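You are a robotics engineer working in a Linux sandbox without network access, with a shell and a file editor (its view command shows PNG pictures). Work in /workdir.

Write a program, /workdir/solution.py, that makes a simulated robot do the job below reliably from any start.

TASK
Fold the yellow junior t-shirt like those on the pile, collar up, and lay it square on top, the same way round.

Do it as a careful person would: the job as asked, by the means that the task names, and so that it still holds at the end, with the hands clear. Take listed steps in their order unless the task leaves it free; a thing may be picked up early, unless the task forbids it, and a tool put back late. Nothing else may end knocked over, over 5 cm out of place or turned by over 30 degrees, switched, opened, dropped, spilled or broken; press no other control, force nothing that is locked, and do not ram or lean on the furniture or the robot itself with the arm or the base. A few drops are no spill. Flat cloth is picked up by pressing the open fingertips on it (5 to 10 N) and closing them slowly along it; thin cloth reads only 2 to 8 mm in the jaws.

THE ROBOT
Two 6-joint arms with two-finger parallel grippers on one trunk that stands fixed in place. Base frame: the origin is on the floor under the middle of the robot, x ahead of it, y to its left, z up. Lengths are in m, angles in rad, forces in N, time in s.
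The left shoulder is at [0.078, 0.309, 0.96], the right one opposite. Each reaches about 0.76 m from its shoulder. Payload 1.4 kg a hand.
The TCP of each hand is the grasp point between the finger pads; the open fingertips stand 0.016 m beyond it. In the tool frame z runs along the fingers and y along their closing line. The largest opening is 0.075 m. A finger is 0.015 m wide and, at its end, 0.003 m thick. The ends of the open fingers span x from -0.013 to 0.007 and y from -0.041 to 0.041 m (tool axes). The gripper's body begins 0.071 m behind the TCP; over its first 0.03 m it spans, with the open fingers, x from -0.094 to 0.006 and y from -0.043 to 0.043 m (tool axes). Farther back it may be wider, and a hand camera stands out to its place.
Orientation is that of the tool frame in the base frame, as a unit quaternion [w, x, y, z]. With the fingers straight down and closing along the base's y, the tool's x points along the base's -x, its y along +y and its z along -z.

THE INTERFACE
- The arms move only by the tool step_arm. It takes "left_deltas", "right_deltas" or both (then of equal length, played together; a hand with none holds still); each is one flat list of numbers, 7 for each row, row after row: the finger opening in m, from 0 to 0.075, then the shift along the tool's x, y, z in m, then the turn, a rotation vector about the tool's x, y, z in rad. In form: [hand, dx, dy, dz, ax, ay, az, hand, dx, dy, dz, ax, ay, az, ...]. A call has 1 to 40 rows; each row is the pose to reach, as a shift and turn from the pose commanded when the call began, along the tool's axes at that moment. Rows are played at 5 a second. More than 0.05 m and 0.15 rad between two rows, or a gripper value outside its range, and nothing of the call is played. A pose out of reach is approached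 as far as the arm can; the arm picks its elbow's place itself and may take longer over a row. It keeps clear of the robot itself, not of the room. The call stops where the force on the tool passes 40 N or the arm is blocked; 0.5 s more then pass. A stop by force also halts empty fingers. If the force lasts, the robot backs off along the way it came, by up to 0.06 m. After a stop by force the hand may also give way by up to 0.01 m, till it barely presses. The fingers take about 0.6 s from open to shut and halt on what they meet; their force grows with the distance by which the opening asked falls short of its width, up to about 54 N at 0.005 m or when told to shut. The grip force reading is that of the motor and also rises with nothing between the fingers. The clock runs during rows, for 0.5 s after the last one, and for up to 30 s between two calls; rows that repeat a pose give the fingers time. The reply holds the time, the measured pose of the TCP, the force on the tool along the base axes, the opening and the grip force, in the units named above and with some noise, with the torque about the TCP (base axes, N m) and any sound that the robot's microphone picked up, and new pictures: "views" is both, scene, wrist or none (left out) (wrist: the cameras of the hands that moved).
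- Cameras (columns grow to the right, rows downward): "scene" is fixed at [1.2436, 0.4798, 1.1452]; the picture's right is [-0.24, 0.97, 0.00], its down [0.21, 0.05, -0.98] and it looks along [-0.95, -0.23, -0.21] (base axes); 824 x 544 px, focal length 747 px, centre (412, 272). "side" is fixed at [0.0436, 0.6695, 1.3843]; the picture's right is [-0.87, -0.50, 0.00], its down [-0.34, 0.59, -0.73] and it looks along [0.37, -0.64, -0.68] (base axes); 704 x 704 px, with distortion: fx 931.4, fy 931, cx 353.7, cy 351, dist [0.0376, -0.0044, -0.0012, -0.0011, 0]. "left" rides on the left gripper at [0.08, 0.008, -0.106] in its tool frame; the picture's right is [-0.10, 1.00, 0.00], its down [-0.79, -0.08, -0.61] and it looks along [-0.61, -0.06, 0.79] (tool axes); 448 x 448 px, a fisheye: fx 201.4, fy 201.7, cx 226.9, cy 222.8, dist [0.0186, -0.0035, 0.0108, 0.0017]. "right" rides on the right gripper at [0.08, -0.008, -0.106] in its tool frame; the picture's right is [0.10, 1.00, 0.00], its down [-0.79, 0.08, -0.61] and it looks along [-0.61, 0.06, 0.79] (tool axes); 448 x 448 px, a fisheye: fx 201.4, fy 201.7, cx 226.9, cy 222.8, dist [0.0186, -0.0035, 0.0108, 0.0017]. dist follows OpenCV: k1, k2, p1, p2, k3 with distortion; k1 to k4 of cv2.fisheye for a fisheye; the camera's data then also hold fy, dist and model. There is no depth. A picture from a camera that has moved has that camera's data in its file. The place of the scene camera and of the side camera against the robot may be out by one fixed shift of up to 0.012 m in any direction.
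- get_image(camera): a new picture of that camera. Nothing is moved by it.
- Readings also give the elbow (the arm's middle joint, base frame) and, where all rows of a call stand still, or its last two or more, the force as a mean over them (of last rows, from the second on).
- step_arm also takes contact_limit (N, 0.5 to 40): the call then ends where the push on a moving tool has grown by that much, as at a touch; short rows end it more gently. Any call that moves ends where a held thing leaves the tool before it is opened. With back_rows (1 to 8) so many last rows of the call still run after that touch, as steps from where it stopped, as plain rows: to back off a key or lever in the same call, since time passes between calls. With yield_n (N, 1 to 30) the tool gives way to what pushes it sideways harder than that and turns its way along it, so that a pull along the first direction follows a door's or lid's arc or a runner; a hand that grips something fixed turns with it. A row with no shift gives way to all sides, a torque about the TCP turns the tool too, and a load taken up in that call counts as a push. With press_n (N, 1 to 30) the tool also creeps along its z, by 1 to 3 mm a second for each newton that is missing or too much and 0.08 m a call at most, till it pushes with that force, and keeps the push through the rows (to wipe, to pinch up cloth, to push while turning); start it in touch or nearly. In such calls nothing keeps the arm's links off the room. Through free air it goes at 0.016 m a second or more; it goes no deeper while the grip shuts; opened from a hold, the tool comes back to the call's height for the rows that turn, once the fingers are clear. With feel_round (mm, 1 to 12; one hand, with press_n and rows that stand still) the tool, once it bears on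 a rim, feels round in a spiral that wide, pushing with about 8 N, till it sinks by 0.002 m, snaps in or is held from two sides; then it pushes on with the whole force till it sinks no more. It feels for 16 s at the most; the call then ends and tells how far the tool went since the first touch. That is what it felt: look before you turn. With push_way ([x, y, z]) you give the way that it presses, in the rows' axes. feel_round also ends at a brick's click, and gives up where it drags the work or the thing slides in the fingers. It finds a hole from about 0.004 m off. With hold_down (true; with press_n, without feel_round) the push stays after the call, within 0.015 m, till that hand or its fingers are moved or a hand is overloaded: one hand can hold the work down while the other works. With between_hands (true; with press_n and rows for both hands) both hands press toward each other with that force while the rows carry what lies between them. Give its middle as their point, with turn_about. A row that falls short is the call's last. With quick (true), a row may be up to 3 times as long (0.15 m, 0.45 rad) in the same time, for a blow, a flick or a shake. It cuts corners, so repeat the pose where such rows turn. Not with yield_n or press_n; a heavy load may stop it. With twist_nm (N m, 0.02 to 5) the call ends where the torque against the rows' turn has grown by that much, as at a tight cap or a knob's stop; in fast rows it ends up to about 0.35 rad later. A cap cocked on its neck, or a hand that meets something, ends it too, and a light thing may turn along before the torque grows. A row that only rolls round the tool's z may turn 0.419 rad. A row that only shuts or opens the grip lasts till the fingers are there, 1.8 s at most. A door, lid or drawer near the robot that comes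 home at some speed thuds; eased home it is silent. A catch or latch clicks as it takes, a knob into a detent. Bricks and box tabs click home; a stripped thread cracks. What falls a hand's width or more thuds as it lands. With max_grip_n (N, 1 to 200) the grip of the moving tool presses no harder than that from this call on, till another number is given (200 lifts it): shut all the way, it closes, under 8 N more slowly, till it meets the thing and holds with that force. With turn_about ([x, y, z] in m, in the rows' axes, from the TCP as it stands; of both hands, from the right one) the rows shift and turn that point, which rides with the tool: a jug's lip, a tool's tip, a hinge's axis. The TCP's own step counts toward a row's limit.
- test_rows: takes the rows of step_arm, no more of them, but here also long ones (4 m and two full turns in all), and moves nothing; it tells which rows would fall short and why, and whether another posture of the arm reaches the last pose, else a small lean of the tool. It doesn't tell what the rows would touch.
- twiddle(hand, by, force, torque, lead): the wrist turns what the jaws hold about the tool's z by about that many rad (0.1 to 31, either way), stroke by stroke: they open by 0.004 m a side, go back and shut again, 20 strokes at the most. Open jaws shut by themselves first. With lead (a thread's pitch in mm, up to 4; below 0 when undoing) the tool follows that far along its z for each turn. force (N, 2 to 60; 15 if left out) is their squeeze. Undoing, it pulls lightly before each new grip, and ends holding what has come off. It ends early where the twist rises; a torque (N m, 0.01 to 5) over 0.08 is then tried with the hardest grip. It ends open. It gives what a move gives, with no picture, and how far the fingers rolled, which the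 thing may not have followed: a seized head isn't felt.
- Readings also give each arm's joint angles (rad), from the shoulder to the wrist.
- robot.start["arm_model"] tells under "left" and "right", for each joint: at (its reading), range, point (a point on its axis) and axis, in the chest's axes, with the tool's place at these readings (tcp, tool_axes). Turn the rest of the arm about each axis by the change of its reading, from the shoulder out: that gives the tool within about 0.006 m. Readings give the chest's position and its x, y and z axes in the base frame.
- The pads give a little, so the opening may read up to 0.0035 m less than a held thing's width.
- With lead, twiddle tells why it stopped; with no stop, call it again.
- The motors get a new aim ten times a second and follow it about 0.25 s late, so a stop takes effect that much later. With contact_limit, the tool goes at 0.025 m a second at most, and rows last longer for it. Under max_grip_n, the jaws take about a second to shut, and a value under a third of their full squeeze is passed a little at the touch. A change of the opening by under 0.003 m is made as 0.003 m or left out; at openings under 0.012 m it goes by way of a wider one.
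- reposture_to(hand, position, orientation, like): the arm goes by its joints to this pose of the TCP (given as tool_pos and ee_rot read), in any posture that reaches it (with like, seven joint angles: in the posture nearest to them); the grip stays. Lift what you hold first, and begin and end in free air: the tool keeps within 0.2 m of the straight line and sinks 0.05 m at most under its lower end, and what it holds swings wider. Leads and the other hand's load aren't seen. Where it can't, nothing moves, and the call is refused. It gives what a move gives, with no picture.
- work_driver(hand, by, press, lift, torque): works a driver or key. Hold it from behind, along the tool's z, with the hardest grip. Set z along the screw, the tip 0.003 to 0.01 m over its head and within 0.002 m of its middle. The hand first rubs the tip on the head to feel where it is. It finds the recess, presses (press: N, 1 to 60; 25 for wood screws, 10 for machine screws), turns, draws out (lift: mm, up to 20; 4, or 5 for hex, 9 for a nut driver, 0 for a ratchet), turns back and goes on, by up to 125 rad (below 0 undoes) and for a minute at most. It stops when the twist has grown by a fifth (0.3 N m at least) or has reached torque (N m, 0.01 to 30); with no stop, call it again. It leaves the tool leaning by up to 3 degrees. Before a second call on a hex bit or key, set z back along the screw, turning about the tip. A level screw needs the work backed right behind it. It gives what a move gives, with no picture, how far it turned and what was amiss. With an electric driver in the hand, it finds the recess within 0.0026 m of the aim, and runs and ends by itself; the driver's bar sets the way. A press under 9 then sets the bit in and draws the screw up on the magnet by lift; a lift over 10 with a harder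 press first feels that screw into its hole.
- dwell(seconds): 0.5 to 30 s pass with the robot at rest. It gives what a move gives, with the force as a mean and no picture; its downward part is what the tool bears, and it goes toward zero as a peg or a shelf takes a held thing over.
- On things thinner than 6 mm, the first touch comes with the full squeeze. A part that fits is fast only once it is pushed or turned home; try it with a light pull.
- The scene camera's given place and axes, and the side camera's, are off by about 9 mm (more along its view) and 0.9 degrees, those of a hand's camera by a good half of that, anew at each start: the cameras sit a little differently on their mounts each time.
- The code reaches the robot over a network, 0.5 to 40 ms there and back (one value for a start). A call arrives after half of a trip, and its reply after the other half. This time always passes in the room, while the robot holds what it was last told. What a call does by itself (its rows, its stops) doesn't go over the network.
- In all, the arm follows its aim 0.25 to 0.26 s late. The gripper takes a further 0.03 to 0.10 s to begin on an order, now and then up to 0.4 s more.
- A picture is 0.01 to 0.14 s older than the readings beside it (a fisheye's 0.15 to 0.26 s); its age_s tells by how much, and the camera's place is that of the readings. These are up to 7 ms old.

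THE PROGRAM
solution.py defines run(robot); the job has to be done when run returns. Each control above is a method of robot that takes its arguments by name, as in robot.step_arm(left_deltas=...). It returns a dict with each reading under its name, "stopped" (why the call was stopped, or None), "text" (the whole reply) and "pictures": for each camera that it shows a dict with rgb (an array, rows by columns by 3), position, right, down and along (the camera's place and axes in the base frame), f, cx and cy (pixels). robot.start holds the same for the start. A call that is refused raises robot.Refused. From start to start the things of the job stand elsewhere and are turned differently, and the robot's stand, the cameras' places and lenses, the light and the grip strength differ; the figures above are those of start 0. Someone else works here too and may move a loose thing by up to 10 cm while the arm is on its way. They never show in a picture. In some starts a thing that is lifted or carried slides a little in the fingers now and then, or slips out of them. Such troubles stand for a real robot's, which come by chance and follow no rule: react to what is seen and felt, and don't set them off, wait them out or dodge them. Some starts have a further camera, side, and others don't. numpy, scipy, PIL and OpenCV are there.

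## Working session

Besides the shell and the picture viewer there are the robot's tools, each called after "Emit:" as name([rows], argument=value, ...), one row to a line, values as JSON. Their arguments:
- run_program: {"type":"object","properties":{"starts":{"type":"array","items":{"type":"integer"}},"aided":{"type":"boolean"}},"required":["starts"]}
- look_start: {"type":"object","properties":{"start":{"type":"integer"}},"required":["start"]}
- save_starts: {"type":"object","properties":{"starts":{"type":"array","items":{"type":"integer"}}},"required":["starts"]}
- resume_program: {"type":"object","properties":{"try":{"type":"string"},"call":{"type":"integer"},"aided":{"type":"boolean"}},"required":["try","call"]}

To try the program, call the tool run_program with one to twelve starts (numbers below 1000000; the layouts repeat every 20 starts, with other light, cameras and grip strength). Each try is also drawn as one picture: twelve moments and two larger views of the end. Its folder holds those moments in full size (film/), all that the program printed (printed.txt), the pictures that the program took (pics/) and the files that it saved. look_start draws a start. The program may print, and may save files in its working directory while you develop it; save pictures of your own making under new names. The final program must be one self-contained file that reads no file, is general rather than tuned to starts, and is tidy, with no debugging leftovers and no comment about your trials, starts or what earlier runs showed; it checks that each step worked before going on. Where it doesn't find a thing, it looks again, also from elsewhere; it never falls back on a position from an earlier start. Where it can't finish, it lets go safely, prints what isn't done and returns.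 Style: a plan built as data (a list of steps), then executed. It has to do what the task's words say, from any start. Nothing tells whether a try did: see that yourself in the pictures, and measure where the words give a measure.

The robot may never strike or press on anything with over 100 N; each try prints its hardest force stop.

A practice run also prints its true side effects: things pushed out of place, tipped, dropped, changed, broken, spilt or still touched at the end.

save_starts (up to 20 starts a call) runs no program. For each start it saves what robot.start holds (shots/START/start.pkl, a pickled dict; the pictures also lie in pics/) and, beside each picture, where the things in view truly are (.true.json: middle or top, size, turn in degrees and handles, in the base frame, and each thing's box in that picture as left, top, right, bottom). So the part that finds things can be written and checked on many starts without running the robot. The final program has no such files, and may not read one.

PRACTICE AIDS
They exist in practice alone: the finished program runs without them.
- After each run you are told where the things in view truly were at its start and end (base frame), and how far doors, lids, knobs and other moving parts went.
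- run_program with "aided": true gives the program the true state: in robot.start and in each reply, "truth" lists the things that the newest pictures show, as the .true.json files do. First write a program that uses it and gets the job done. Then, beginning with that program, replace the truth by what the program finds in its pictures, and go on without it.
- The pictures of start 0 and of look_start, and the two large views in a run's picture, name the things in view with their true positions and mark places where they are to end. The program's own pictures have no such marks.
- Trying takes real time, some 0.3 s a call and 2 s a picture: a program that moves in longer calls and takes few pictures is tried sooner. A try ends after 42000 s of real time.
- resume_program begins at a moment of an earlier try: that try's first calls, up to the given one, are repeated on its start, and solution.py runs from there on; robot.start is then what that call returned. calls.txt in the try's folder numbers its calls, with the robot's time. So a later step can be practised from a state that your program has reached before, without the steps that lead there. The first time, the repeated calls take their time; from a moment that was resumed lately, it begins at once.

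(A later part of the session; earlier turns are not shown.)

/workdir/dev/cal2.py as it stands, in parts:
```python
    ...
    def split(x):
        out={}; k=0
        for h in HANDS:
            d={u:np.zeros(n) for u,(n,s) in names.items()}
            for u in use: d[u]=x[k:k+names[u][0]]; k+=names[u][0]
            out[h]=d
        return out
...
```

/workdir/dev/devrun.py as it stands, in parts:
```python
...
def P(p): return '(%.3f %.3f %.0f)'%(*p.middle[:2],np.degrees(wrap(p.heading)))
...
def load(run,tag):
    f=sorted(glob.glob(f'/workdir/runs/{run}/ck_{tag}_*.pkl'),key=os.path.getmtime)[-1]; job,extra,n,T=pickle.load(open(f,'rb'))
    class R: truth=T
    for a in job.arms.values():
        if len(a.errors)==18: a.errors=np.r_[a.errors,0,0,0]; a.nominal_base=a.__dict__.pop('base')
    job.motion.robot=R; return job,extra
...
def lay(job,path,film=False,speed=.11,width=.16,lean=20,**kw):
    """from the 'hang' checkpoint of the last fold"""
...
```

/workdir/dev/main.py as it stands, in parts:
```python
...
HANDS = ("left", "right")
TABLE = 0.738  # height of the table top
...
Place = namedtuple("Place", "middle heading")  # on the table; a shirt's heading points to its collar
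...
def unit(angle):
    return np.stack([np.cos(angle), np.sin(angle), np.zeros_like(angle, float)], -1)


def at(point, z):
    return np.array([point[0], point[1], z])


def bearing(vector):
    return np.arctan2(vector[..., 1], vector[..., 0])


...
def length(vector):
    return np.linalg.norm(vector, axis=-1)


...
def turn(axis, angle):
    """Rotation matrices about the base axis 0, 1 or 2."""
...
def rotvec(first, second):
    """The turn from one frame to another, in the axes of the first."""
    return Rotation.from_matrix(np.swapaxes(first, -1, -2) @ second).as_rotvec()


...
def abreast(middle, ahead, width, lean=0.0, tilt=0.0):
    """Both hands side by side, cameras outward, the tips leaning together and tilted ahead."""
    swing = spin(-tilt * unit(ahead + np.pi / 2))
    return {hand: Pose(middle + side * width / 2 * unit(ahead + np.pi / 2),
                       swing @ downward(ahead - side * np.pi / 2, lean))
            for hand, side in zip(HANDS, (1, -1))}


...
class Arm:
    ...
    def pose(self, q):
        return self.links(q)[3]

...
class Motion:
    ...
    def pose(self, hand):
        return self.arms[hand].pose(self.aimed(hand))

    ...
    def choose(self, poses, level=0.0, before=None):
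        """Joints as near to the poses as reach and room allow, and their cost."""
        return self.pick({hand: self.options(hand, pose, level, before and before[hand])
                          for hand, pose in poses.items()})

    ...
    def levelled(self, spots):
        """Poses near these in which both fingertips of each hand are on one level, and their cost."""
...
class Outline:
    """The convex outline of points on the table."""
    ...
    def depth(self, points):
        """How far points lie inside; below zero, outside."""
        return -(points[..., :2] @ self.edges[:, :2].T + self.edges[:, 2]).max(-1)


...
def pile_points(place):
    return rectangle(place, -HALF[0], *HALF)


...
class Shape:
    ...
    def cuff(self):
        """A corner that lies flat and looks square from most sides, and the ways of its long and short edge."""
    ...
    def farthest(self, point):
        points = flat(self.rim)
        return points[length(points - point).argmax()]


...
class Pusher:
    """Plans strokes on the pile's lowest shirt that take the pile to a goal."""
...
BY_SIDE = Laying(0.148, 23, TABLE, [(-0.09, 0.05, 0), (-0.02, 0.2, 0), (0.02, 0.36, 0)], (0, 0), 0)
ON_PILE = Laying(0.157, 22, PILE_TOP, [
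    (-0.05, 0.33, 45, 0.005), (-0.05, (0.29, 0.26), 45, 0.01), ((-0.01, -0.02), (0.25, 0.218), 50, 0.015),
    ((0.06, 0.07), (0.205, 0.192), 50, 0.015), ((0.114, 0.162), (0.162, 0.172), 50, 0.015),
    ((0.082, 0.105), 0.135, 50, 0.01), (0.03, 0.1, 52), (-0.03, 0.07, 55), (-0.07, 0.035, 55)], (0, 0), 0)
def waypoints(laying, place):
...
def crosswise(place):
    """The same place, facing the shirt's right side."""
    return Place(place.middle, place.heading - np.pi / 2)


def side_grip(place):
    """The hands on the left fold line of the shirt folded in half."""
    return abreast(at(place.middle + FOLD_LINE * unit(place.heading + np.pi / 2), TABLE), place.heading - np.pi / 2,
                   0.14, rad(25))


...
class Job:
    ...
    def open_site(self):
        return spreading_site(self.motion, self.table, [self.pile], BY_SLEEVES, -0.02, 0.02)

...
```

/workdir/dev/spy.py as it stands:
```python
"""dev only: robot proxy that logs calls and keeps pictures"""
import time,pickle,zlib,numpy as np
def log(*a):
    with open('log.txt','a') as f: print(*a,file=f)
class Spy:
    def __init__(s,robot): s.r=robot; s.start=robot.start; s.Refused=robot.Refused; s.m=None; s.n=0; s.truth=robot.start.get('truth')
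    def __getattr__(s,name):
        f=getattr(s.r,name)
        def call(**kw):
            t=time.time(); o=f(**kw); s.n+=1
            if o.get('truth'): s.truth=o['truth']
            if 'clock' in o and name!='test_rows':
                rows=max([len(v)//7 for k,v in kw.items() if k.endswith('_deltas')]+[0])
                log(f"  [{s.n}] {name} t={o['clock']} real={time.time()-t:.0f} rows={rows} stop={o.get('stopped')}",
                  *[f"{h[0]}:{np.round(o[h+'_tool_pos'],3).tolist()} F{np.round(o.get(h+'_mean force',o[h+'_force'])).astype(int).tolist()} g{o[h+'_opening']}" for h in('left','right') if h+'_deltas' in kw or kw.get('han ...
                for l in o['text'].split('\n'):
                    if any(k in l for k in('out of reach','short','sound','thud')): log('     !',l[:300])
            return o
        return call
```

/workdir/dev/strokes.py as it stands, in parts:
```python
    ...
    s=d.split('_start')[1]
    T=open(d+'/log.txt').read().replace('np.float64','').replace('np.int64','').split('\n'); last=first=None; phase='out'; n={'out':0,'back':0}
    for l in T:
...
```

Emit:
run_program(starts=[184,186,198,194,191,183,187,188,193,190], aided=true)

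```text
start 184: the program ran to its end; ended at 293 s after 102 calls; force stops 0; side effects: junior pile was pushed out of place; picture: runs/083_start184/film.png
truly, at the start (base frame, m): yellow junior t-shirt middle [0.45, 0.074, 0.77], its own corners (two of the hem, then the upper outer ends) [[0.423, 0.049, 0.742], [0.469, 0.059, 0.742], [0.532, 0.033, 0.741], [0.387, 0.146, 0.741]], the middle of its top edge [0.49, 0.125, 0.741], 20% lying open
truly, at the end (base frame, m): yellow junior t-shirt middle [0.466, 0.278, 0.745], its own corners (two of the hem, then the upper outer ends) [[0.305, 0.474, 0.745], [0.226, 0.189, 0.741], [0.511, 0.063, 0.741], [0.622, 0.398, 0.741]], the middle of its top edge [0.656, 0.233, 0.742], 89% lying open; folded yellow t-shirt middle [0.771, 0.009, 0.792], turned -3.0 degrees; folded yellow t-shirt middle [0.772, 0.004, 0.771], turned -2.0 degrees; folded yellow t-shirt middle [0.773, -0.029, 0.75], turned -13.0 degrees
Could not slide the pile to where both hands reach it: the pile is not where it should be
Could not slide the pile to where both hands reach it: the pile is not where it should be
Could not slide the pile to where both hands reach it: the pile is not where it should be
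Could not slide the pile back to its place: the pile is not where it should be
Could not slide the pile back to its place: the pile is not where it should be
Could not slide the pile back to its place: the pile is not where it should be
Not done: slide the pile to where both hands reach it; fold the shirt in half; fold its sides under and lay it on the pile; pat the folded shirt even; slide the pile back to its place

start 186: the program ran to its end; ended at 280 s after 99 calls; force stops 0; side effects: junior pile was pushed out of place; picture: runs/083_start186/film.png
truly, at the start (base frame, m): yellow junior t-shirt middle [0.441, 0.092, 0.77], its own corners (two of the hem, then the upper outer ends) [[0.41, 0.074, 0.742], [0.457, 0.073, 0.742], [0.513, 0.035, 0.741], [0.395, 0.176, 0.741]], the middle of its top edge [0.491, 0.134, 0.741], 21% lying open
truly, at the end (base frame, m): yellow junior t-shirt middle [0.472, 0.261, 0.746], its own corners (two of the hem, then the upper outer ends) [[0.303, 0.469, 0.742], [0.223, 0.182, 0.741], [0.51, 0.085, 0.741], [0.61, 0.393, 0.741]], the middle of its top edge [0.662, 0.207, 0.742], 87% lying open; folded yellow t-shirt middle [0.752, -0.05, 0.792], turned -60.0 degrees; folded yellow t-shirt middle [0.745, -0.074, 0.771], turned -69.0 degrees; folded yellow t-shirt middle [0.752, -0.072, 0.75], turned -70.0 degrees
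Could not slide the pile to where both hands reach it: the pile is not where it should be
Could not slide the pile to where both hands reach it: the pile is not where it should be
Could not slide the pile to where both hands reach it: the pile is not where it should be
Could not slide the pile back to its place: the pile is not where it should be
Could not slide the pile back to its place: the pile is not where it should be
Could not slide the pile back to its place: the pile is not where it should be
Not done: slide the pile to where both hands reach it; fold the shirt in half; fold its sides under and lay it on the pile; pat the folded shirt even; slide the pile back to its place

start 198: the program ran to its end; ended at 322 s after 114 calls; force stops 0; side effects: none; picture: runs/083_start198/film.png
truly, at the start (base frame, m): yellow junior t-shirt middle [0.371, 0.094, 0.77], its own corners (two of the hem, then the upper outer ends) [[0.343, 0.07, 0.742], [0.39, 0.079, 0.742], [0.452, 0.052, 0.741], [0.31, 0.168, 0.741]], the middle of its top edge [0.412, 0.145, 0.741], 21% lying open; folded yellow t-shirt middle [0.639, -0.129, 0.792], turned -19.0 degrees; folded yellow t-shirt middle [0.642, -0.133, 0.771], turned -18.0 degrees; folded yellow t-shirt middle [0.649, -0.129, 0.75], turned -21.0 degrees
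truly, at the end (base frame, m): yellow junior t-shirt middle [0.652, -0.128, 0.821], its own corners (two of the hem, then the upper outer ends) [[0.646, -0.039, 0.81], [0.7, -0.063, 0.812], [0.654, -0.084, 0.803], [0.69, -0.078, 0.817]], the middle of its top edge [0.659, -0.027, 0.804], 27% lying open; folded yellow t-shirt middle [0.655, -0.127, 0.792], turned -17.0 degrees; folded yellow t-shirt middle [0.658, -0.127, 0.771], turned -18.0 degrees; folded yellow t-shirt middle [0.665, -0.123, 0.75], turned -21.0 degrees
Could not pat the folded shirt even: the print does not show
Could not pat the folded shirt even: the print does not show
Could not slide the pile back to its place: the pile is not in sight
Could not slide the pile back to its place: the pile is not in sight
Could not slide the pile back to its place: the pile is not in sight
Not done: pat the folded shirt even; slide the pile back to its place

start 194: the program ran to its end; ended at 493 s after 184 calls; force stops 0; side effects: none; picture: runs/083_start194/film.png
truly, at the start (base frame, m): yellow junior t-shirt middle [0.286, -0.206, 0.77], its own corners (two of the hem, then the upper outer ends) [[0.251, -0.215, 0.742], [0.297, -0.229, 0.742], [0.34, -0.281, 0.741], [0.265, -0.113, 0.741]], the middle of its top edge [0.346, -0.18, 0.741], 21% lying open; folded yellow t-shirt middle [0.291, -0.421, 0.792], turned -77.0 degrees; folded yellow t-shirt middle [0.29, -0.417, 0.771], turned -76.0 degrees; folded yellow t-shirt middle [0.298, -0.42, 0.75], turned -79.0 degrees
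truly, at the end (base frame, m): yellow junior t-shirt middle [0.287, -0.427, 0.813], its own corners (two of the hem, then the upper outer ends) [[0.35, -0.377, 0.806], [0.375, -0.436, 0.812], [0.322, -0.403, 0.809], [0.32, -0.461, 0.813]], the middle of its top edge [0.401, -0.384, 0.804], 31% lying open; folded yellow t-shirt middle [0.295, -0.426, 0.792], turned -75.0 degrees; folded yellow t-shirt middle [0.308, -0.418, 0.771], turned -83.0 degrees; folded yellow t-shirt middle [0.299, -0.428, 0.75], turned -76.0 degrees
The shirt lies folded on the pile.

start 191: the program ran to its end; ended at 524 s after 196 calls; force stops 0; side effects: none; picture: runs/083_start191/film.png
truly, at the start (base frame, m): yellow junior t-shirt middle [0.518, -0.159, 0.77], its own corners (two of the hem, then the upper outer ends) [[0.483, -0.168, 0.742], [0.528, -0.18, 0.742], [0.573, -0.231, 0.741], [0.493, -0.066, 0.741]], the middle of its top edge [0.577, -0.13, 0.741], 21% lying open; folded yellow t-shirt middle [0.543, -0.444, 0.792], turned -59.0 degrees; folded yellow t-shirt middle [0.541, -0.449, 0.771], turned -58.0 degrees; folded yellow t-shirt middle [0.549, -0.45, 0.75], turned -61.0 degrees
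truly, at the end (base frame, m): yellow junior t-shirt middle [0.54, -0.444, 0.815], its own corners (two of the hem, then the upper outer ends) [[0.597, -0.383, 0.804], [0.603, -0.395, 0.804], [0.576, -0.427, 0.803], [0.587, -0.45, 0.816]], the middle of its top edge [0.641, -0.395, 0.802], 28% lying open; folded yellow t-shirt middle [0.541, -0.447, 0.792], turned -61.0 degrees; folded yellow t-shirt middle [0.546, -0.449, 0.771], turned -63.0 degrees; folded yellow t-shirt middle [0.545, -0.462, 0.75], turned -62.0 degrees; junior price sign middle [0.95, -0.57, 0.805], turned -90.0 degrees
The shirt lies folded on the pile.

start 183: the program ran to its end; ended at 589 s after 235 calls; force stops 0; side effects: none; picture: runs/083_start183/film.png
truly, at the start (base frame, m): yellow junior t-shirt middle [0.59, -0.16, 0.77], its own corners (two of the hem, then the upper outer ends) [[0.555, -0.171, 0.742], [0.601, -0.181, 0.742], [0.648, -0.231, 0.741], [0.563, -0.068, 0.741]], the middle of its top edge [0.648, -0.13, 0.741], 21% lying open; folded yellow t-shirt middle [0.514, -0.533, 0.792], turned -102.0 degrees; folded yellow t-shirt middle [0.512, -0.54, 0.771], turned -101.0 degrees; folded yellow t-shirt middle [0.517, -0.545, 0.75], turned -103.0 degrees
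truly, at the end (base frame, m): yellow junior t-shirt middle [0.539, -0.529, 0.814], its own corners (two of the hem, then the upper outer ends) [[0.625, -0.525, 0.807], [0.623, -0.595, 0.804], [0.599, -0.522, 0.803], [0.556, -0.573, 0.818]], the middle of its top edge [0.648, -0.553, 0.804], 29% lying open; folded yellow t-shirt middle [0.539, -0.533, 0.792], turned -104.0 degrees; folded yellow t-shirt middle [0.537, -0.538, 0.771], turned -103.0 degrees; folded yellow t-shirt middle [0.533, -0.532, 0.75], turned -103.0 degrees
The shirt lies folded on the pile.

start 187: the program ran to its end; ended at 394 s after 144 calls; force stops 0; side effects: none; picture: runs/083_start187/film.png
truly, at the start (base frame, m): yellow junior t-shirt middle [0.558, 0.028, 0.77], its own corners (two of the hem, then the upper outer ends) [[0.527, 0.009, 0.742], [0.574, 0.01, 0.742], [0.632, -0.026, 0.741], [0.509, 0.11, 0.741]], the middle of its top edge [0.606, 0.072, 0.741], 20% lying open
truly, at the end (base frame, m): yellow junior t-shirt middle [0.575, -0.34, 0.814], its own corners (two of the hem, then the upper outer ends) [[0.647, -0.318, 0.809], [0.648, -0.411, 0.806], [0.624, -0.349, 0.803], [0.61, -0.379, 0.813]], the middle of its top edge [0.693, -0.359, 0.799], 31% lying open; folded yellow t-shirt middle [0.574, -0.341, 0.792], turned -105.0 degrees; folded yellow t-shirt middle [0.572, -0.346, 0.771], turned -104.0 degrees; folded yellow t-shirt middle [0.571, -0.35, 0.75], turned -102.0 degrees
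The shirt lies folded on the pile.

start 188: the program ran to its end; ended at 462 s after 171 calls; force stops 0; side effects: none; picture: runs/083_start188/film.png
truly, at the start (base frame, m): yellow junior t-shirt middle [0.572, -0.162, 0.77], its own corners (two of the hem, then the upper outer ends) [[0.536, -0.16, 0.742], [0.575, -0.186, 0.742], [0.602, -0.248, 0.741], [0.578, -0.066, 0.741]], the middle of its top edge [0.637, -0.153, 0.741], 21% lying open; folded yellow t-shirt middle [0.553, -0.465, 0.792], turned -115.0 degrees; folded yellow t-shirt middle [0.55, -0.461, 0.771], turned -114.0 degrees; folded yellow t-shirt middle [0.553, -0.468, 0.75], turned -117.0 degrees
truly, at the end (base frame, m): yellow junior t-shirt middle [0.566, -0.483, 0.813], its own corners (two of the hem, then the upper outer ends) [[0.659, -0.471, 0.812], [0.633, -0.536, 0.813], [0.619, -0.485, 0.803], [0.583, -0.53, 0.816]], the middle of its top edge [0.683, -0.515, 0.798], 31% lying open; folded yellow t-shirt middle [0.567, -0.482, 0.792], turned -112.0 degrees; folded yellow t-shirt middle [0.569, -0.478, 0.771], turned -112.0 degrees; folded yellow t-shirt middle [0.565, -0.476, 0.75], turned -111.0 degrees
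The shirt lies folded on the pile.

start 193: the program ran to its end; ended at 489 s after 172 calls; force stops 0; side effects: none; picture: runs/083_start193/film.png
truly, at the start (base frame, m): yellow junior t-shirt middle [0.534, 0.145, 0.77], its own corners (two of the hem, then the upper outer ends) [[0.498, 0.152, 0.742], [0.533, 0.12, 0.742], [0.55, 0.055, 0.741], [0.555, 0.238, 0.741]], the middle of its top edge [0.599, 0.142, 0.741], 20% lying open; folded yellow t-shirt middle [0.504, -0.154, 0.792], turned -104.0 degrees; folded yellow t-shirt middle [0.502, -0.159, 0.771], turned -103.0 degrees; folded yellow t-shirt middle [0.507, -0.164, 0.75], turned -105.0 degrees
truly, at the end (base frame, m): yellow junior t-shirt middle [0.52, -0.16, 0.813], its own corners (two of the hem, then the upper outer ends) [[0.605, -0.165, 0.804], [0.588, -0.214, 0.804], [0.545, -0.166, 0.804], [0.543, -0.21, 0.813]], the middle of its top edge [0.63, -0.203, 0.804], 30% lying open; folded yellow t-shirt middle [0.524, -0.168, 0.792], turned -113.0 degrees; folded yellow t-shirt middle [0.523, -0.166, 0.771], turned -112.0 degrees; folded yellow t-shirt middle [0.52, -0.157, 0.75], turned -108.0 degrees
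The shirt lies folded on the pile.

start 190: the program ran to its end; ended at 374 s after 125 calls; force stops 0; side effects: none; picture: runs/083_start190/film.png
truly, at the start (base frame, m): yellow junior t-shirt middle [0.37, -0.038, 0.77], its own corners (two of the hem, then the upper outer ends) [[0.334, -0.039, 0.742], [0.374, -0.062, 0.742], [0.405, -0.123, 0.741], [0.371, 0.057, 0.741]], the middle of its top edge [0.434, -0.027, 0.741], 20% lying open; folded yellow t-shirt middle [0.43, -0.311, 0.792], turned -92.0 degrees; folded yellow t-shirt middle [0.429, -0.311, 0.771], turned -91.0 degrees; folded yellow t-shirt middle [0.434, -0.319, 0.75], turned -93.0 degrees
truly, at the end (base frame, m): yellow junior t-shirt middle [0.418, -0.307, 0.814], its own corners (two of the hem, then the upper outer ends) [[0.501, -0.255, 0.804], [0.488, -0.309, 0.811], [0.457, -0.305, 0.803], [0.434, -0.318, 0.82]], the middle of its top edge [0.532, -0.302, 0.804], 30% lying open; folded yellow t-shirt middle [0.423, -0.309, 0.792], turned -94.0 degrees; folded yellow t-shirt middle [0.422, -0.311, 0.771], turned -93.0 degrees; folded yellow t-shirt middle [0.426, -0.308, 0.75], turned -91.0 degrees
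The shirt lies folded on the pile.
```

```bash
cd /workdir
cd dev; rm -f ../v/s.png; python3 laid.py l 300 83 | sed 's/size None yaw None//; s/, /,/g'; grep -h -E "bulges|pat \[" ../runs/083_start1{94,91,83,87,88,93,90}/log.txt | sed 's/array//g; s/np.float64//g; s/\(\.[0-9]\{3\}\)[0-9]*/\1/g; s/[ ()]//g' | tr '\n' ' ' | sed 's/bulges\[\]/OK\n/g' | cut -c1-420
```

```text
083_start183 mid [0,4,12]  corners [[101,103,11],[-95,100,17],[-103,-58,25],[100,-99,14]] top 0.832
083_start187 mid [0,2,12]  corners [[99,112,12],[-114,89,20],[-101,-76,20],[110,-92,18]] top 0.835
083_start188 mid [0,-1,11]  corners [[100,106,11],[-111,90,12],[-100,-82,6],[108,-91,2]] top 0.831
083_start190 mid [-5,1,12]  corners [[92,101,17],[-102,96,16],[-98,-88,15],[107,-91,16]] top 0.833
083_start191 mid [1,3,13]  corners [[99,101,8],[-98,91,18],[-107,-63,31],[117,-83,23]] top 0.839
083_start193 mid [-6,6,11]  corners [[101,104,11],[-106,97,12],[-106,-77,25],[102,-89,8]] top 0.834
083_start194 mid [-8,1,11]  corners [[101,101,8],[-109,95,10],[-107,-84,13],[106,-94,16]] top 0.831
083_start198 mid [-2,3,19]  corners [[89,93,24],[-103,82,34],[-90,-86,20],[98,-81,20]] top 0.855
bulges[[-98.,74.],[-97.,-61.],[-53.,80.],[-51.,-55.],[-19.,-23.],[-101.,-15.]] pat['right',0.014] pat['right',0.014] pat['right',0.014] pat['right',0.014] pat['right',0.015] bulges[[-90.,-66.],[-87.,78.]] pat['right',0.016] pat['right',0.015] bulges[[13.,-25.],[-87.,73.],[47.,-55.],[48.,6.]] pat['right',0.016] pat['right',0.014] pat['right',0.013] pat['right',0.010] OK
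 bulges[[-82.,-47.],[-91.,-3.],[-95.,65.],[-39.,-64.],[-46.,-19.],[1.,-32.],[-52.,49.]] pat['right',0.015] pat['right',0.012] pat['right',0.013] pat['right',0.015] pat['right',0.015] bulges[[6.,-32.],[-95.,76.],[-68.,-50.]] pat['right',0.016] pat['right',0.013] pat['right',0.015] bulges[[-102.,76.]] pat['right',0.014] OK
 bulges[[-91.,72.],[-90.,-67.]] pat['right',0.014] pat['right',0.015] OK
 bulges[[-93.,72.],[-90.,-51.],[-97.,-6.]] pat['right',0.012] pat['right',0.015] pat['right',0.012] bulges[[15.,19.],[-88.,77.]] pat['right',0.015] pat['right',0.012] bulges[[-96.,71.],[-94.,-44.],[2.,-33.],[52.,-61.],[-100.,22.]] pat['right',0.015] pat['right',0.012] pat['right',0.013] pat['right',0.013] pat['right',0.009] bulges[[-94.,78.]] pat['right',0.015] 
```

View /workdir/v/s.png

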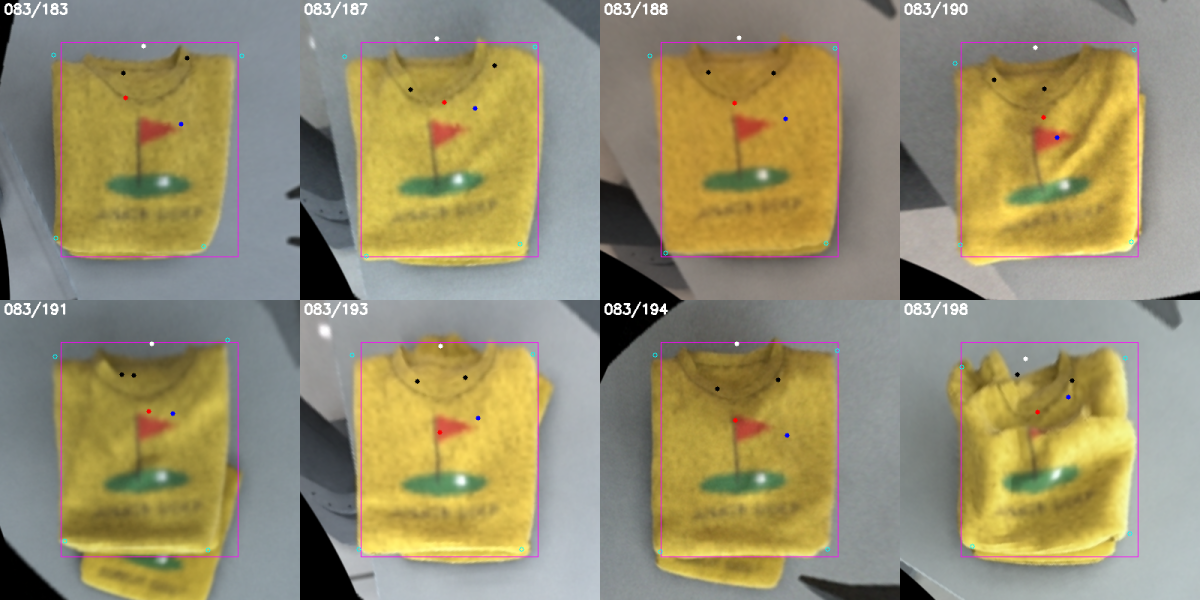

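```bash
cd /workdir/runs; for s in 184 186 191 194; do echo "== $s"; grep -E "stroke|level|end \[|  pile " 083_start$s/log.txt | python3 -c "
import sys,re
o=''
for l in sys.stdin:
    l=re.sub(r'np\.\w+|array|Stroke|Place|middle=|heading=|face=|side=|distance=|drag=|stroke|level|[()]','',l.strip()); l=re.sub(r'(\.\d{3})\d+',r'\1',l).replace('0.','.'); l=re.sub(r' +',' ',l)
    o+=l+(' | ' if 'true' not in l else '\n')
print('\n'.join(o.split('\n')[:7]))"; done; grep -E "flat|half|took|width|edge" 083_start198/log.txt | cut -c1-220
```

```text
== 184
 -.000 | end [.004] |  right 0, -.054, .018, .0 [ .721, -.064, . ], 1.057 | pile .721 -.051 62 true .725 -.057 62 .724 -.057 63 .727 -.058 58
 .007 | end [.005] |  right 0, -.042, .018, .0 [ .728, -.035, . ], 1.199 | pile .731 -.018 73 true .735 -.024 73 .737 -.029 75 .737 -.041 65
 .010 | end [.009] |  right 0, -.012, .018, .0 [ .735, -.001, . ], 1.312 | pile .738 .020 74 true .742 .014 75 .744 .009 76 .742 -.023 67
 .001 | end [.003] |  right 3, -.064, .018, .0 [.754, .017, . ], 1.486 | pile .749 .016 84 true .756 .010 84 .757 .005 85 .762 -.029 76
 .000 | end [.004] |  right 3, -.035, .018, .0 [.766, .016, . ], 1.577 | pile .765 .014 86 true .771 .009 87 .772 .004 88 .773 -.029 77

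== 186
 -.000 | end [.005] |  left 3, .042, .028, .0 [ .71 , -.012, . ], .342 | pile .715 -.028 18 true .713 -.029 18 .705 -.025 19 .708 -.020 21
 -.000 | end [.003] |  left 3, .014, .018, .0 [ .72 , -.046, . ], .274 | pile .721 -.064 14 true .719 -.065 15 .712 -.061 17 .714 -.053 19
 -.002 | end [.002] |  right 0, .054, .028, .0 [ .75 , -.062, . ], -.003 | pile .763 -.067 3 true .762 -.063 4 .755 -.060 5 .751 -.053 10
 .014 |  -.002 | end [.005, .004] |  right+left 1, .064, .0, .15 [ .612, -.072, . ], .038 | pile .752 -.046 30 true .752 -.050 30 .745 -.074 21 .752 -.072 20

== 191
 .000 | end [.005] |  right 0, -.054, .095, .0 [ .585, -.363, . ], 1.373 | pile .587 -.346 78 true .593 -.352 78 .600 -.354 79 .600 -.359 73
 -.002 | end [.002] |  right 0, -.030, .039, .0 [ .59 , -.306, . ], 1.557 | pile .585 -.288 95 true .592 -.295 96 .588 -.294 97 .598 -.297 90
 -.003 |  .000 | end [.004, .006] |  right+left 0, .054, .0, .1 [ .486, -.298, . ], 1.664 | pile .562 -.276 88 true .569 -.282 88 .573 -.276 86 .597 -.278 81
 -.003 | end [.003] |  right 2, .017, .095, .0 [ .548, -.369, . ], 1.255 | pile .544 -.372 79 true .550 -.375 79 .557 -.370 77 .572 -.375 73
 -.003 | end [.005] |  right 2, .023, .084, .0 [ .516, -.451, . ], 1.041 | pile .512 -.453 62 true .520 -.453 63 .518 -.449 61 .535 -.459 57
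 -.003 | end [.007] |  right 2, -.054, .028, .0 [ .501, -.479, . ], 1.347 | pile .508 -.482 69 true .515 -.485 70 .515 -.481 68 .532 -.485 62
 .010 | end [.011] |  right 0, -.030, .073, .0 [ .518, -.41 , . ], 1.566 | pile .519 -.404 95 true .527 -.409 96 .524 -.401 94 .551 -.434 75
== 194
 -.000 |  .002 | end [-.001, .006] |  right+left 1, -.064, .0, -.15 [ .429, -.399, . ], .267 | pile .402 -.399 20 true .402 -.399 20 .414 -.390 13 .323 -.423 26
 .002 | end [.005] |  right 1, -.064, .051, .0 [ .371, -.354, . ], .877 | pile .364 -.349 51 true .366 -.351 51 .370 -.345 44 .317 -.414 35
 .017 | end [.018] |  right 0, -.042, .073, .0 [ .39 , -.282, . ], 1.396 | pile .351 -.272 93 true .354 -.273 93 .356 -.262 86 .365 -.348 79
 -.000 | end [.005] |  left 2, -.023, .073, .0 [ .363, -.344, . ], 1.916 | pile .360 -.360 104 true .363 -.361 104 .355 -.349 97 .378 -.421 88
 -.002 | end [.007] |  right 2, .054, .039, .0 [ .365, -.4 , . ], 1.463 | pile .368 -.402 86 true .371 -.403 86 .379 -.392 79 .377 -.455 76
 .016 | end [.019] |  right 0, .011, .095, .0 [ .385, -.309, . ], 1.308 | pile .367 -.314 85 true .371 -.315 86 .378 -.304 78 .375 -.365 76
 .017 | end [.020] |  right 0, .029, .039, .0 [ .376, -.275, . ], 1.294 | pile .370 -.274 83 true .373 -.275 83 .379 -.264 75 .374 -.322 73
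   took [0.0042, 0.0044]
   width 0.192 tension 0.001
   width 0.242 tension 0.007
   width 0.292 tension 0.005
   width 0.342 tension 0.007
   width 0.392 tension 0.011
   width 0.442 tension 0.017
   width 0.492 tension 0.038
   took [0.0029, 0.0029]
   width 0.272 tension 0.001
   width 0.302 tension 0.011
   width 0.332 tension 0.027
>> fold_in_half
   flat Place(middle=array([0.565, 0.243, 0.   ]), heading=np.float64(0.03359128206354928)) [-0.158  0.165] 1.0 0.13164399999999998
   took [0.003, 0.0029]
   width 0.279 tension -0.000
   width 0.299 tension 0.010
   half Place(middle=array([0.445, 0.181, 0.   ]), heading=np.float64(0.44576358594046583)) -0.12686770310375012 0.11259168301458929 (np.float64(-0.12686770310375012), np.float64(0.11259168301458929)) 1.0
   edge -0.125
   took [0.0061, 0.0059]
```

```bash
cd /workdir/runs; grep -E "truth" 083_start184/log.txt | sed 's/.*pile/pile/' | head -4; grep -B12 -m1 "stroke" 083_start184/log.txt | cut -c1-170; echo; grep -B9 -m1 "right+left" 083_start194/log.txt | cut -c1-190;  grep -B7 -m1 "right+left" 083_start191/log.txt | cut -c1-190
```

```text
pile (0.686 -0.085 50) (0.689 -0.089 50) (0.686 -0.086 52) (0.696 -0.086 49)
pile (0.686 -0.085 50) (0.714 -0.081 53) (0.710 -0.077 54) (0.719 -0.076 51)
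  [47] step_arm t=155.4 real=8 rows=20 stop=None l:[0.354, 0.418, 0.981] F[-4, -2, -2] g0.0148 r:[0.663, -0.233, 0.917] F[-5, 0, 0] g0.0014
  [48] step_arm t=157.7 real=2 rows=9 stop=None r:[0.665, -0.233, 0.778] F[0, 0, 1] g0.0014
  [49] step_arm t=158.4 real=1 rows=1 stop=None r:[0.662, -0.233, 0.767] F[-6, 1, 3] g0.0014
    sink 0.0110
  [50] step_arm t=159.1 real=1 rows=1 stop=None r:[0.663, -0.233, 0.761] F[-6, 0, 2] g0.0014
    sink 0.0062
  [51] step_arm t=159.8 real=1 rows=1 stop=None r:[0.664, -0.233, 0.761] F[-5, 1, 2] g0.0014
    sink 0.0002
    level -0.0003
  [52] step_arm t=163.4 real=7 rows=15 stop=None r:[0.697, -0.219, 0.766] F[10, 0, -5] g0.0014
    end [np.float64(0.0041)]
  [53] step_arm t=165.2 real=1 rows=6 stop=None r:[0.697, -0.218, 0.902] F[-2, 0, -1] g0.0014
   stroke right Stroke(face=np.int64(0), side=np.float64(-0.054), distance=np.float64(0.018), drag=np.float64(0.0)) Place(middle=array([ 0.721, -0.064,  0.   ]), heading=

  [50] step_arm t=175.9 real=2 rows=9 stop=None l:[0.309, -0.301, 0.777] F[-4, 7, 1] g0.0016
  [51] step_arm t=176.6 real=1 rows=1 stop=None l:[0.309, -0.302, 0.772] F[-4, 6, 2] g0.0016
    sink 0.0052
  [52] step_arm t=177.3 real=1 rows=1 stop=None l:[0.309, -0.302, 0.769] F[-4, 5, 2] g0.0016
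    sink 0.0027
    level 0.0023
  [53] step_arm t=183.1 real=13 rows=26 stop=None l:[0.453, -0.266, 0.775] F[6, -9, -3] g0.0016 r:[0.508, -0.503, 0.763] F[0, 0, 0] g0.0022
    end [np.float64(-0.0011), np.float64(0.0065)]
  [54] step_arm t=185.0 real=3 rows=7 stop=None l:[0.452, -0.261, 0.908] F[2, -2, -1] g0.0016 r:[0.508, -0.503, 0.915] F[0, 0, -1] g0.0022
   stroke right+left Stroke(face=np.int64(1), side=np.float64(-0.064), distance=np.float64(0.0), drag=np.float64(-0.15)) Place(middle=array([ 0.429, -0.399,  0.   ]), heading=np.float64(0.26
    sink 0.0046
  [70] step_arm t=190.1 real=12 rows=1 stop=None l:[0.529, -0.142, 0.756] F[-6, 4, 3] g0.0032
    sink 0.0002
    level 0.0007
  [71] step_arm t=196.0 real=26 rows=27 stop=None l:[0.43, -0.159, 0.764] F[9, -7, -3] g0.0032 r:[0.456, -0.464, 0.754] F[6, -4, -2] g0.0027
    end [np.float64(0.0042), np.float64(0.0068)]
  [72] step_arm t=198.0 real=2 rows=7 stop=None l:[0.428, -0.156, 0.899] F[-3, 2, -2] g0.0032 r:[0.45, -0.461, 0.902] F[-3, 4, -2] g0.0027
   stroke right+left Stroke(face=np.int64(0), side=np.float64(0.054), distance=np.float64(0.0), drag=np.float64(0.1)) Place(middle=array([ 0.486, -0.298,  0.   ]), heading=np.float64(1.66473
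```

```bash
cd /workdir/dev; cat > t_knock.py <<'E'
import glob,re,numpy as np,sys
for d in sorted(sum([glob.glob(f'/workdir/runs/{int(r):03d}_start*') for r in sys.argv[1:]],[])):
    prev=None; out=[]; L=open(d+'/log.txt').read().split('\n')
    for i,l in enumerate(L):
        if l.startswith('  truth') or l.startswith('  pile'):
            t=np.array([[float(x) for x in m.split()] for m in re.findall(r'\(([-\d. ]+)\)',l.split('pile')[-1])][1:])
            if len(t)!=3: continue
            if prev is not None and l.startswith('  truth') and abs(t-prev)[:,:2].max()>.003: out.append((L[i+1].split()[2],np.round(np.hypot(*(t-prev)[:,:2].T)*1e3).astype(int).tolist()))
            prev=t
    if out: print(d[14:],out)
E
python3 t_knock.py 80 81 83
```

```text
081_start163 [('hem', [4, 3, 2])]
083_start184 [('hem', [26, 26, 25])]
083_start193 [('hem', [16, 14, 13])]
083_start198 [('hem', [5, 1, 0])]
```

```bash
cd /workdir/runs; for s in 184 193; do sed -n '/CK heap/,/CK hem/p' 083_start$s/log.txt | grep -E "step_arm|cost" | sed 's/step_arm//; s/real=[0-9]* //; s/stop=None //; s/0\.\([0-9]\)/.\1/g; s/, /,/g' | sed -n '1,5p;12,18p' | cut -c1-130; done; cd ../dev; python3 - <<'E'
from devrun import *
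for r in ('083_start184','083_start193'):
    job,_=load(r,'heap'); cuff=job.shirt.cuff(); corner,along,inward=cuff; far=job.shirt.farthest(corner); way=(corner-far)/length(corner-far)
    a,b=corner+.03*along+.017*inward,far+.011*way
    left,right=sorted((a,b),key=lambda s:-s[1])
    spots = abreast(at((left + right) / 2, TABLE), bearing(left - right) - np.pi / 2, length(left-right), rad(36))
    s,c=job.motion.levelled(spots); O=Outline(pile_points(job.pile)); pts=s['right'].tip+Pusher.HAND@s['right'].frame.T
    d=O.depth(pts); print(r,c,P(job.open_site()),[(round(x,3),round(z,3)) for x,z in zip(d.tolist(),pts[:,2].tolist()) if x>-.02 and z<.83])
E
```

```text
   take cost .79
  [12]  t=54.7 rows=7 l:[.362,.134,.895] F[5,-1,1] g.0504 r:[.534,.022,.912] F[0,1,1] g.0504
  [13]  t=56.6 rows=7 l:[.367,.129,.784] F[0,0,2] g.0504 r:[.535,.024,.787] F[-6,-2,1] g.0504
  [14]  t=57.8 rows=3 l:[.372,.124,.761] F[0,1,5] g.0504 r:[.539,.024,.773] F[-7,-2,3] g.0504
  [15]  t=61.3 rows=8 l:[.368,.124,.76] F[1,-1,5] g.0036 r:[.539,.022,.761] F[-3,2,12] g.0036
  [23]  t=78.8 rows=23 l:[.621,.39,.8] F[-8,-2,1] g.0034 r:[.508,-.018,.795] F[-8,-4,0] g.0032
  [24]  t=8.6 rows=3 l:[.622,.395,.797] F[-5,-1,1] g.0304 r:[.506,-.014,.796] F[-4,-2,0] g.0302
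  [25]  t=81.7 rows=3 l:[.61,.402,.828] F[1,-1,-2] g.0304 r:[.497,-.041,.824] F[0,0,-2] g.0302
  [26]  t=83.1 rows=4 l:[.607,.404,.908] F[3,0,0] g.0304 r:[.498,-.042,.909] F[-8,-3,-1] g.0302
  [27]  t=87.1 rows=15 l:[.58,.219,1.032] F[1,0,-2] g.0154 r:[.351,.151,.995] F[4,4,1] g.0152
  [28]  t=95.0 rows=36 l:[.396,.25,1.023] F[2,0,1] g.0154 r:[.51,.076,1.044] F[-4,-3,-2] g.0152
   take cost .18
  [12]  t=56.8 rows=9 l:[.527,.244,.908] F[-1,0,0] g.0496 r:[.547,.038,.902] F[-8,-3,-2] g.0499
  [13]  t=58.7 rows=7 l:[.53,.244,.789] F[-4,-1,2] g.0496 r:[.549,.041,.786] F[-6,-3,1] g.0499
  [14]  t=59.9 rows=3 l:[.529,.244,.76] F[1,0,2] g.0496 r:[.552,.041,.765] F[1,0,4] g.0499
  [15]  t=63.2 rows=8 l:[.524,.245,.758] F[-3,-1,10] g.0037 r:[.552,.039,.758] F[-2,1,11] g.004
  [23]  t=78.6 rows=23 l:[.596,.41,.794] F[-8,-4,1] g.0034 r:[.592,-.012,.794] F[-6,-1,1] g.0037
  [24]  t=8.4 rows=3 l:[.597,.405,.794] F[0,0,0] g.0304 r:[.596,-.021,.794] F[1,1,1] g.0298
  [25]  t=81.6 rows=3 l:[.583,.422,.823] F[0,-1,-2] g.0304 r:[.579,-.038,.825] F[6,4,0] g.0298
  [26]  t=82.9 rows=4 l:[.583,.423,.9] F[-5,-2,-3] g.0304 r:[.574,-.042,.895] F[0,0,-2] g.0298
  [27]  t=88.1 rows=21 l:[.556,.325,1.052] F[2,1,-1] g.0155 r:[.436,.109,1.056] F[5,4,2] g.0149
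  [28]  t=93.3 rows=22 l:[.433,.252,1.026] F[3,0,2] g.0155 r:[.509,.066,1.04] F[-5,-4,-3] g.0149
083_start184 0.7886204657343443 (0.340 0.240 -15) [(0.013, 0.773), (0.025, 0.775), (-0.009, 0.771), (-0.008, 0.773)]
083_start193 0.18277045187202515 (0.370 0.200 0) [(0.009, 0.775), (0.048, 0.777), (0.009, 0.775), (0.048, 0.777)]
```

```bash
cd /workdir/runs; sed -n '/edge -0/,/CK laid/p' 083_start198/log.txt | grep -E "step_arm|cost|!" | sed 's/step_arm//; s/real=[0-9]* //; s/stop=None //; s/0\.\([0-9]\)/.\1/g; s/, /,/g' | head -9 | cut -c1-150; cd ../dev; cat hang.py | head -20; python3 - <<'E'
from devrun import *
job,_=load('083_start198','print'); m=job.motion
held=Place(np.array([.445,.181,0])-.034*unit(.4458),.4458); g=side_grip(held); s,c=m.levelled(g); R=turn(2,held.heading)
for h in HANDS: print(h,'want z',g[h].frame[:,2]@R,'z',s[h].frame[:,2]@R,'y',s[h].frame[:,1]@R)
path=waypoints(BY_SIDE,crosswise(held))+waypoints(ON_PILE,crosswise(job.pile))
for w in path:
    q,c=m.choose(w); print('%.2f'%c,*[np.round(np.degrees(rotvec(w[h].frame,m.arms[h].pose(q[h]).frame))).astype(int) for h in HANDS],end=' | ')
E
rm -f ../v/s.png; python3 hang.py 400 083_start198 >/dev/null; ls ../runs/083_start198/pics | grep scene
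```

```text
   take cost .29
  [71]  t=22.7 rows=29 l:[.444,.288,.911] F[-1,0,1] g.0739 r:[.304,.227,.914] F[-1,-2,0] g.0737
  [72]  t=222.7 rows=7 l:[.45,.288,.787] F[0,0,0] g.0739 r:[.305,.229,.796] F[-3,-8,3] g.0737
  [73]  t=224.1 rows=4 l:[.452,.288,.761] F[3,1,2] g.0739 r:[.307,.235,.77] F[-3,-7,5] g.0737
  [74]  t=224.8 rows=1 l:[.452,.289,.76] F[-1,1,6] g.0739
  [75]  t=228.9 rows=8 l:[.44,.293,.758] F[1,3,9] g.0061 r:[.31,.235,.768] F[1,2,11] g.0059
  [76]  t=236.4 rows=33 l:[.586,-.077,1.149] F[-8,6,-6] g.0057 r:[.558,-.226,1.142] F[5,2,3] g.0053
  [78]  t=243.0 rows=30 l:[.575,-.09,.862] F[6,-5,-1] g.0053 r:[.544,-.23,.855] F[0,0,2] g.0053
  [79]  t=244.3 rows=3 l:[.574,-.086,.86] F[3,-3,-1] g.0255 r:[.542,-.233,.854] F[0,0,0] g.0255
#!/usr/bin/env python3
"""hang.py size RUN [index]: scene picture of the last (or index-th) hang"""
from devrun import *
from geo import sheet,Image
import json
ims=[]; k=int(sys.argv[3]) if len(sys.argv)>3 else -1
for d in sorted(glob.glob(f'/workdir/runs/{int(sys.argv[2]):03d}_start*')):
    cks=sorted(glob.glob(d+'/ck_hang*.pkl'),key=os.path.getmtime); job,_,n,_=pickle.load(open(cks[k],'rb')); m=job.motion
    calls=[l for l in open(d+'/log.txt') if 'CK hang' in l or 'SETBACK' in l]
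    idx=[i for i,l in enumerate(calls) if 'CK hang' in l][k]
    f=sorted(glob.glob(d+'/pics/*scene.png'))[1:][idx]
    c=json.load(open(f[:-4]+'.json')); v=(m.pose('left').tip+m.pose('right').tip)/2-.11*UP-c['position']; z=v@c['along']; px=(c['cx']+c['f']*(v@c['right'])/z,c['cy']+c['f']*(v@c['down'])/z); n=int(c['f']*.42/z)
    im=cv2.resize(cv2.getRectSubPix(np.array(Image.open(f).convert('RGB')),(n,n),px),(400,400),interpolation=cv2.INTER_CUBIC)
    cv2.putText(im,d.split('start')[1],(5,18),0,.6,(255,0,0),2); ims.append(im)
sheet(ims,4,'/workdir/v/s.png',int(sys.argv[1]))
left want z [-0.423 -0.    -0.906] z [-0.191 -0.127 -0.973] y [ 0.726 -0.686 -0.053]
right want z [ 0.423  0.    -0.906] z [ 0.397  0.145 -0.906] y [-0.342  0.94   0.   ]
0.03 [  0   0 -47] [-8  2  3] | 0.14 [-16  11 -34] [-4 -7  2] | 0.61 [-33  21 -24] [ -9 -17   4] | 0.08 [-15  -4   2] [0 0 0] | 0.04 [-12  -3   1] [0 0 0] | 0.02 [-8 -2  1] [0 0 0] | 0.18 [-23  -5   3] [0 0 0] | 8.59 [-35 -12  -1] [ 8 -1 -1] | 0.31 [-31  -7   4] [0 0 0] | 0.03 [-4 -1  0] [ 0 -5  6] | 0.03 [ 1 -4 -7] [0 0 0] | 0.03 [-4 -1  0] [ 0 -4  7] | 000_scene.json
000_scene.png
032_scene.json
032_scene.png
051_scene.json
051_scene.png
084_scene.json
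084_scene.png
103_scene.json
103_scene.png
111_scene.json
111_scene.png
115_scene.json
115_scene.png
129_scene.json
129_scene.png
136_scene.json
136_scene.png
142_scene.json
142_scene.pngTraceback (most recent call last):
  File "/workdir/dev/hang.py", line 7, in <module>
    for d in sorted(glob.glob(f'/workdir/runs/{int(sys.argv[2]):03d}_start*')):
                                               ~~~^^^^^^^^^^^^^
ValueError: invalid literal for int() with base 10: '083_start198'
```

```bash
cd /workdir/dev; python3 - <<'E'
from devrun import *
import re
o=[]
for d in sorted(glob.glob('/workdir/runs/08[013]_start*'))+['/workdir/runs/075_start138']:
    L=open(d+'/log.txt').read(); h=re.findall(r'half Place\(middle=array\(\[ ?([-\d.]+) *, *([-\d.]+).*?float64\(([-\d.]+)',L)
    if not h: continue
    job,_=load(os.path.basename(d),'print'); m=job.motion; x,y,a=map(float,h[-1])
    held=Place(np.array([x,y,0])-.034*unit(a),a); g=side_grip(held); s,c=m.levelled(g); R=turn(2,a)
    tw=[int(np.degrees(np.arcsin((s[h].frame[:,1]@R)[0]))) for h in HANDS]
    far=max(m.choose(w)[1] for w in waypoints(ON_PILE,crosswise(job.pile)))
    o.append('%s A%d tw%s far%.1f'%(d[-3:],np.degrees(a),tw,far))
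print(' | '.join(o))
E
rm -f ../v/s.png; python3 laid.py hl 300 075_start138 083_start198 | cut -c1-200
```

```text
141 A62 tw[0, 0] far3.0 | 142 A57 tw[4, 0] far0.2 | 143 A45 tw[8, 0] far0.1 | 145 A48 tw[11, 0] far0.3 | 147 A56 tw[0, 0] far0.3 | 148 A58 tw[0, 0] far4.1 | 149 A63 tw[0, 0] far1.8 | 151 A61 tw[0, 0] far5.0 | 152 A54 tw[0, 0] far1.0 | 154 A54 tw[0, 0] far0.1 | 161 A58 tw[0, 0] far0.2 | 162 A56 tw[6, 0] far0.2 | 163 A43 tw[9, 0] far0.3 | 165 A56 tw[0, 0] far0.3 | 167 A45 tw[6, 0] far2.8 | 169 A57 tw[0, 0] far0.4 | 170 A54 tw[0, 0] far2.9 | 171 A58 tw[0, 0] far0.5 | 172 A55 tw[0, 0] far1.0 | 174 A47 tw[3, 0] far0.2 | 176 A54 tw[3, 0] far0.0 | 179 A47 tw[3, 0] far1.3 | 183 A56 tw[0, 0] far0.2 | 187 A46 tw[12, 0] far0.1 | 188 A58 tw[0, 0] far1.3 | 190 A55 tw[0, 0] far2.2 | 191 A46 tw[4, 0] far11.9 | 193 A57 tw[0, 0] far0.2 | 194 A56 tw[0, 0] far1.1 | 198 A25 tw[46, -20] far8.6 | 138 A46 tw[21, 0] far5.0
075_start138 mid [-5, -3, 14] size None yaw None corners [[112, 98, 9], [-90, 99, 25], [-93, -118, -4], [91, -108, 4]] top 0.844
083_start198 mid [-2, 3, 19] size None yaw None corners [[89, 93, 24], [-103, 82, 34], [-90, -86, 20], [98, -81, 20]] top 0.855
```

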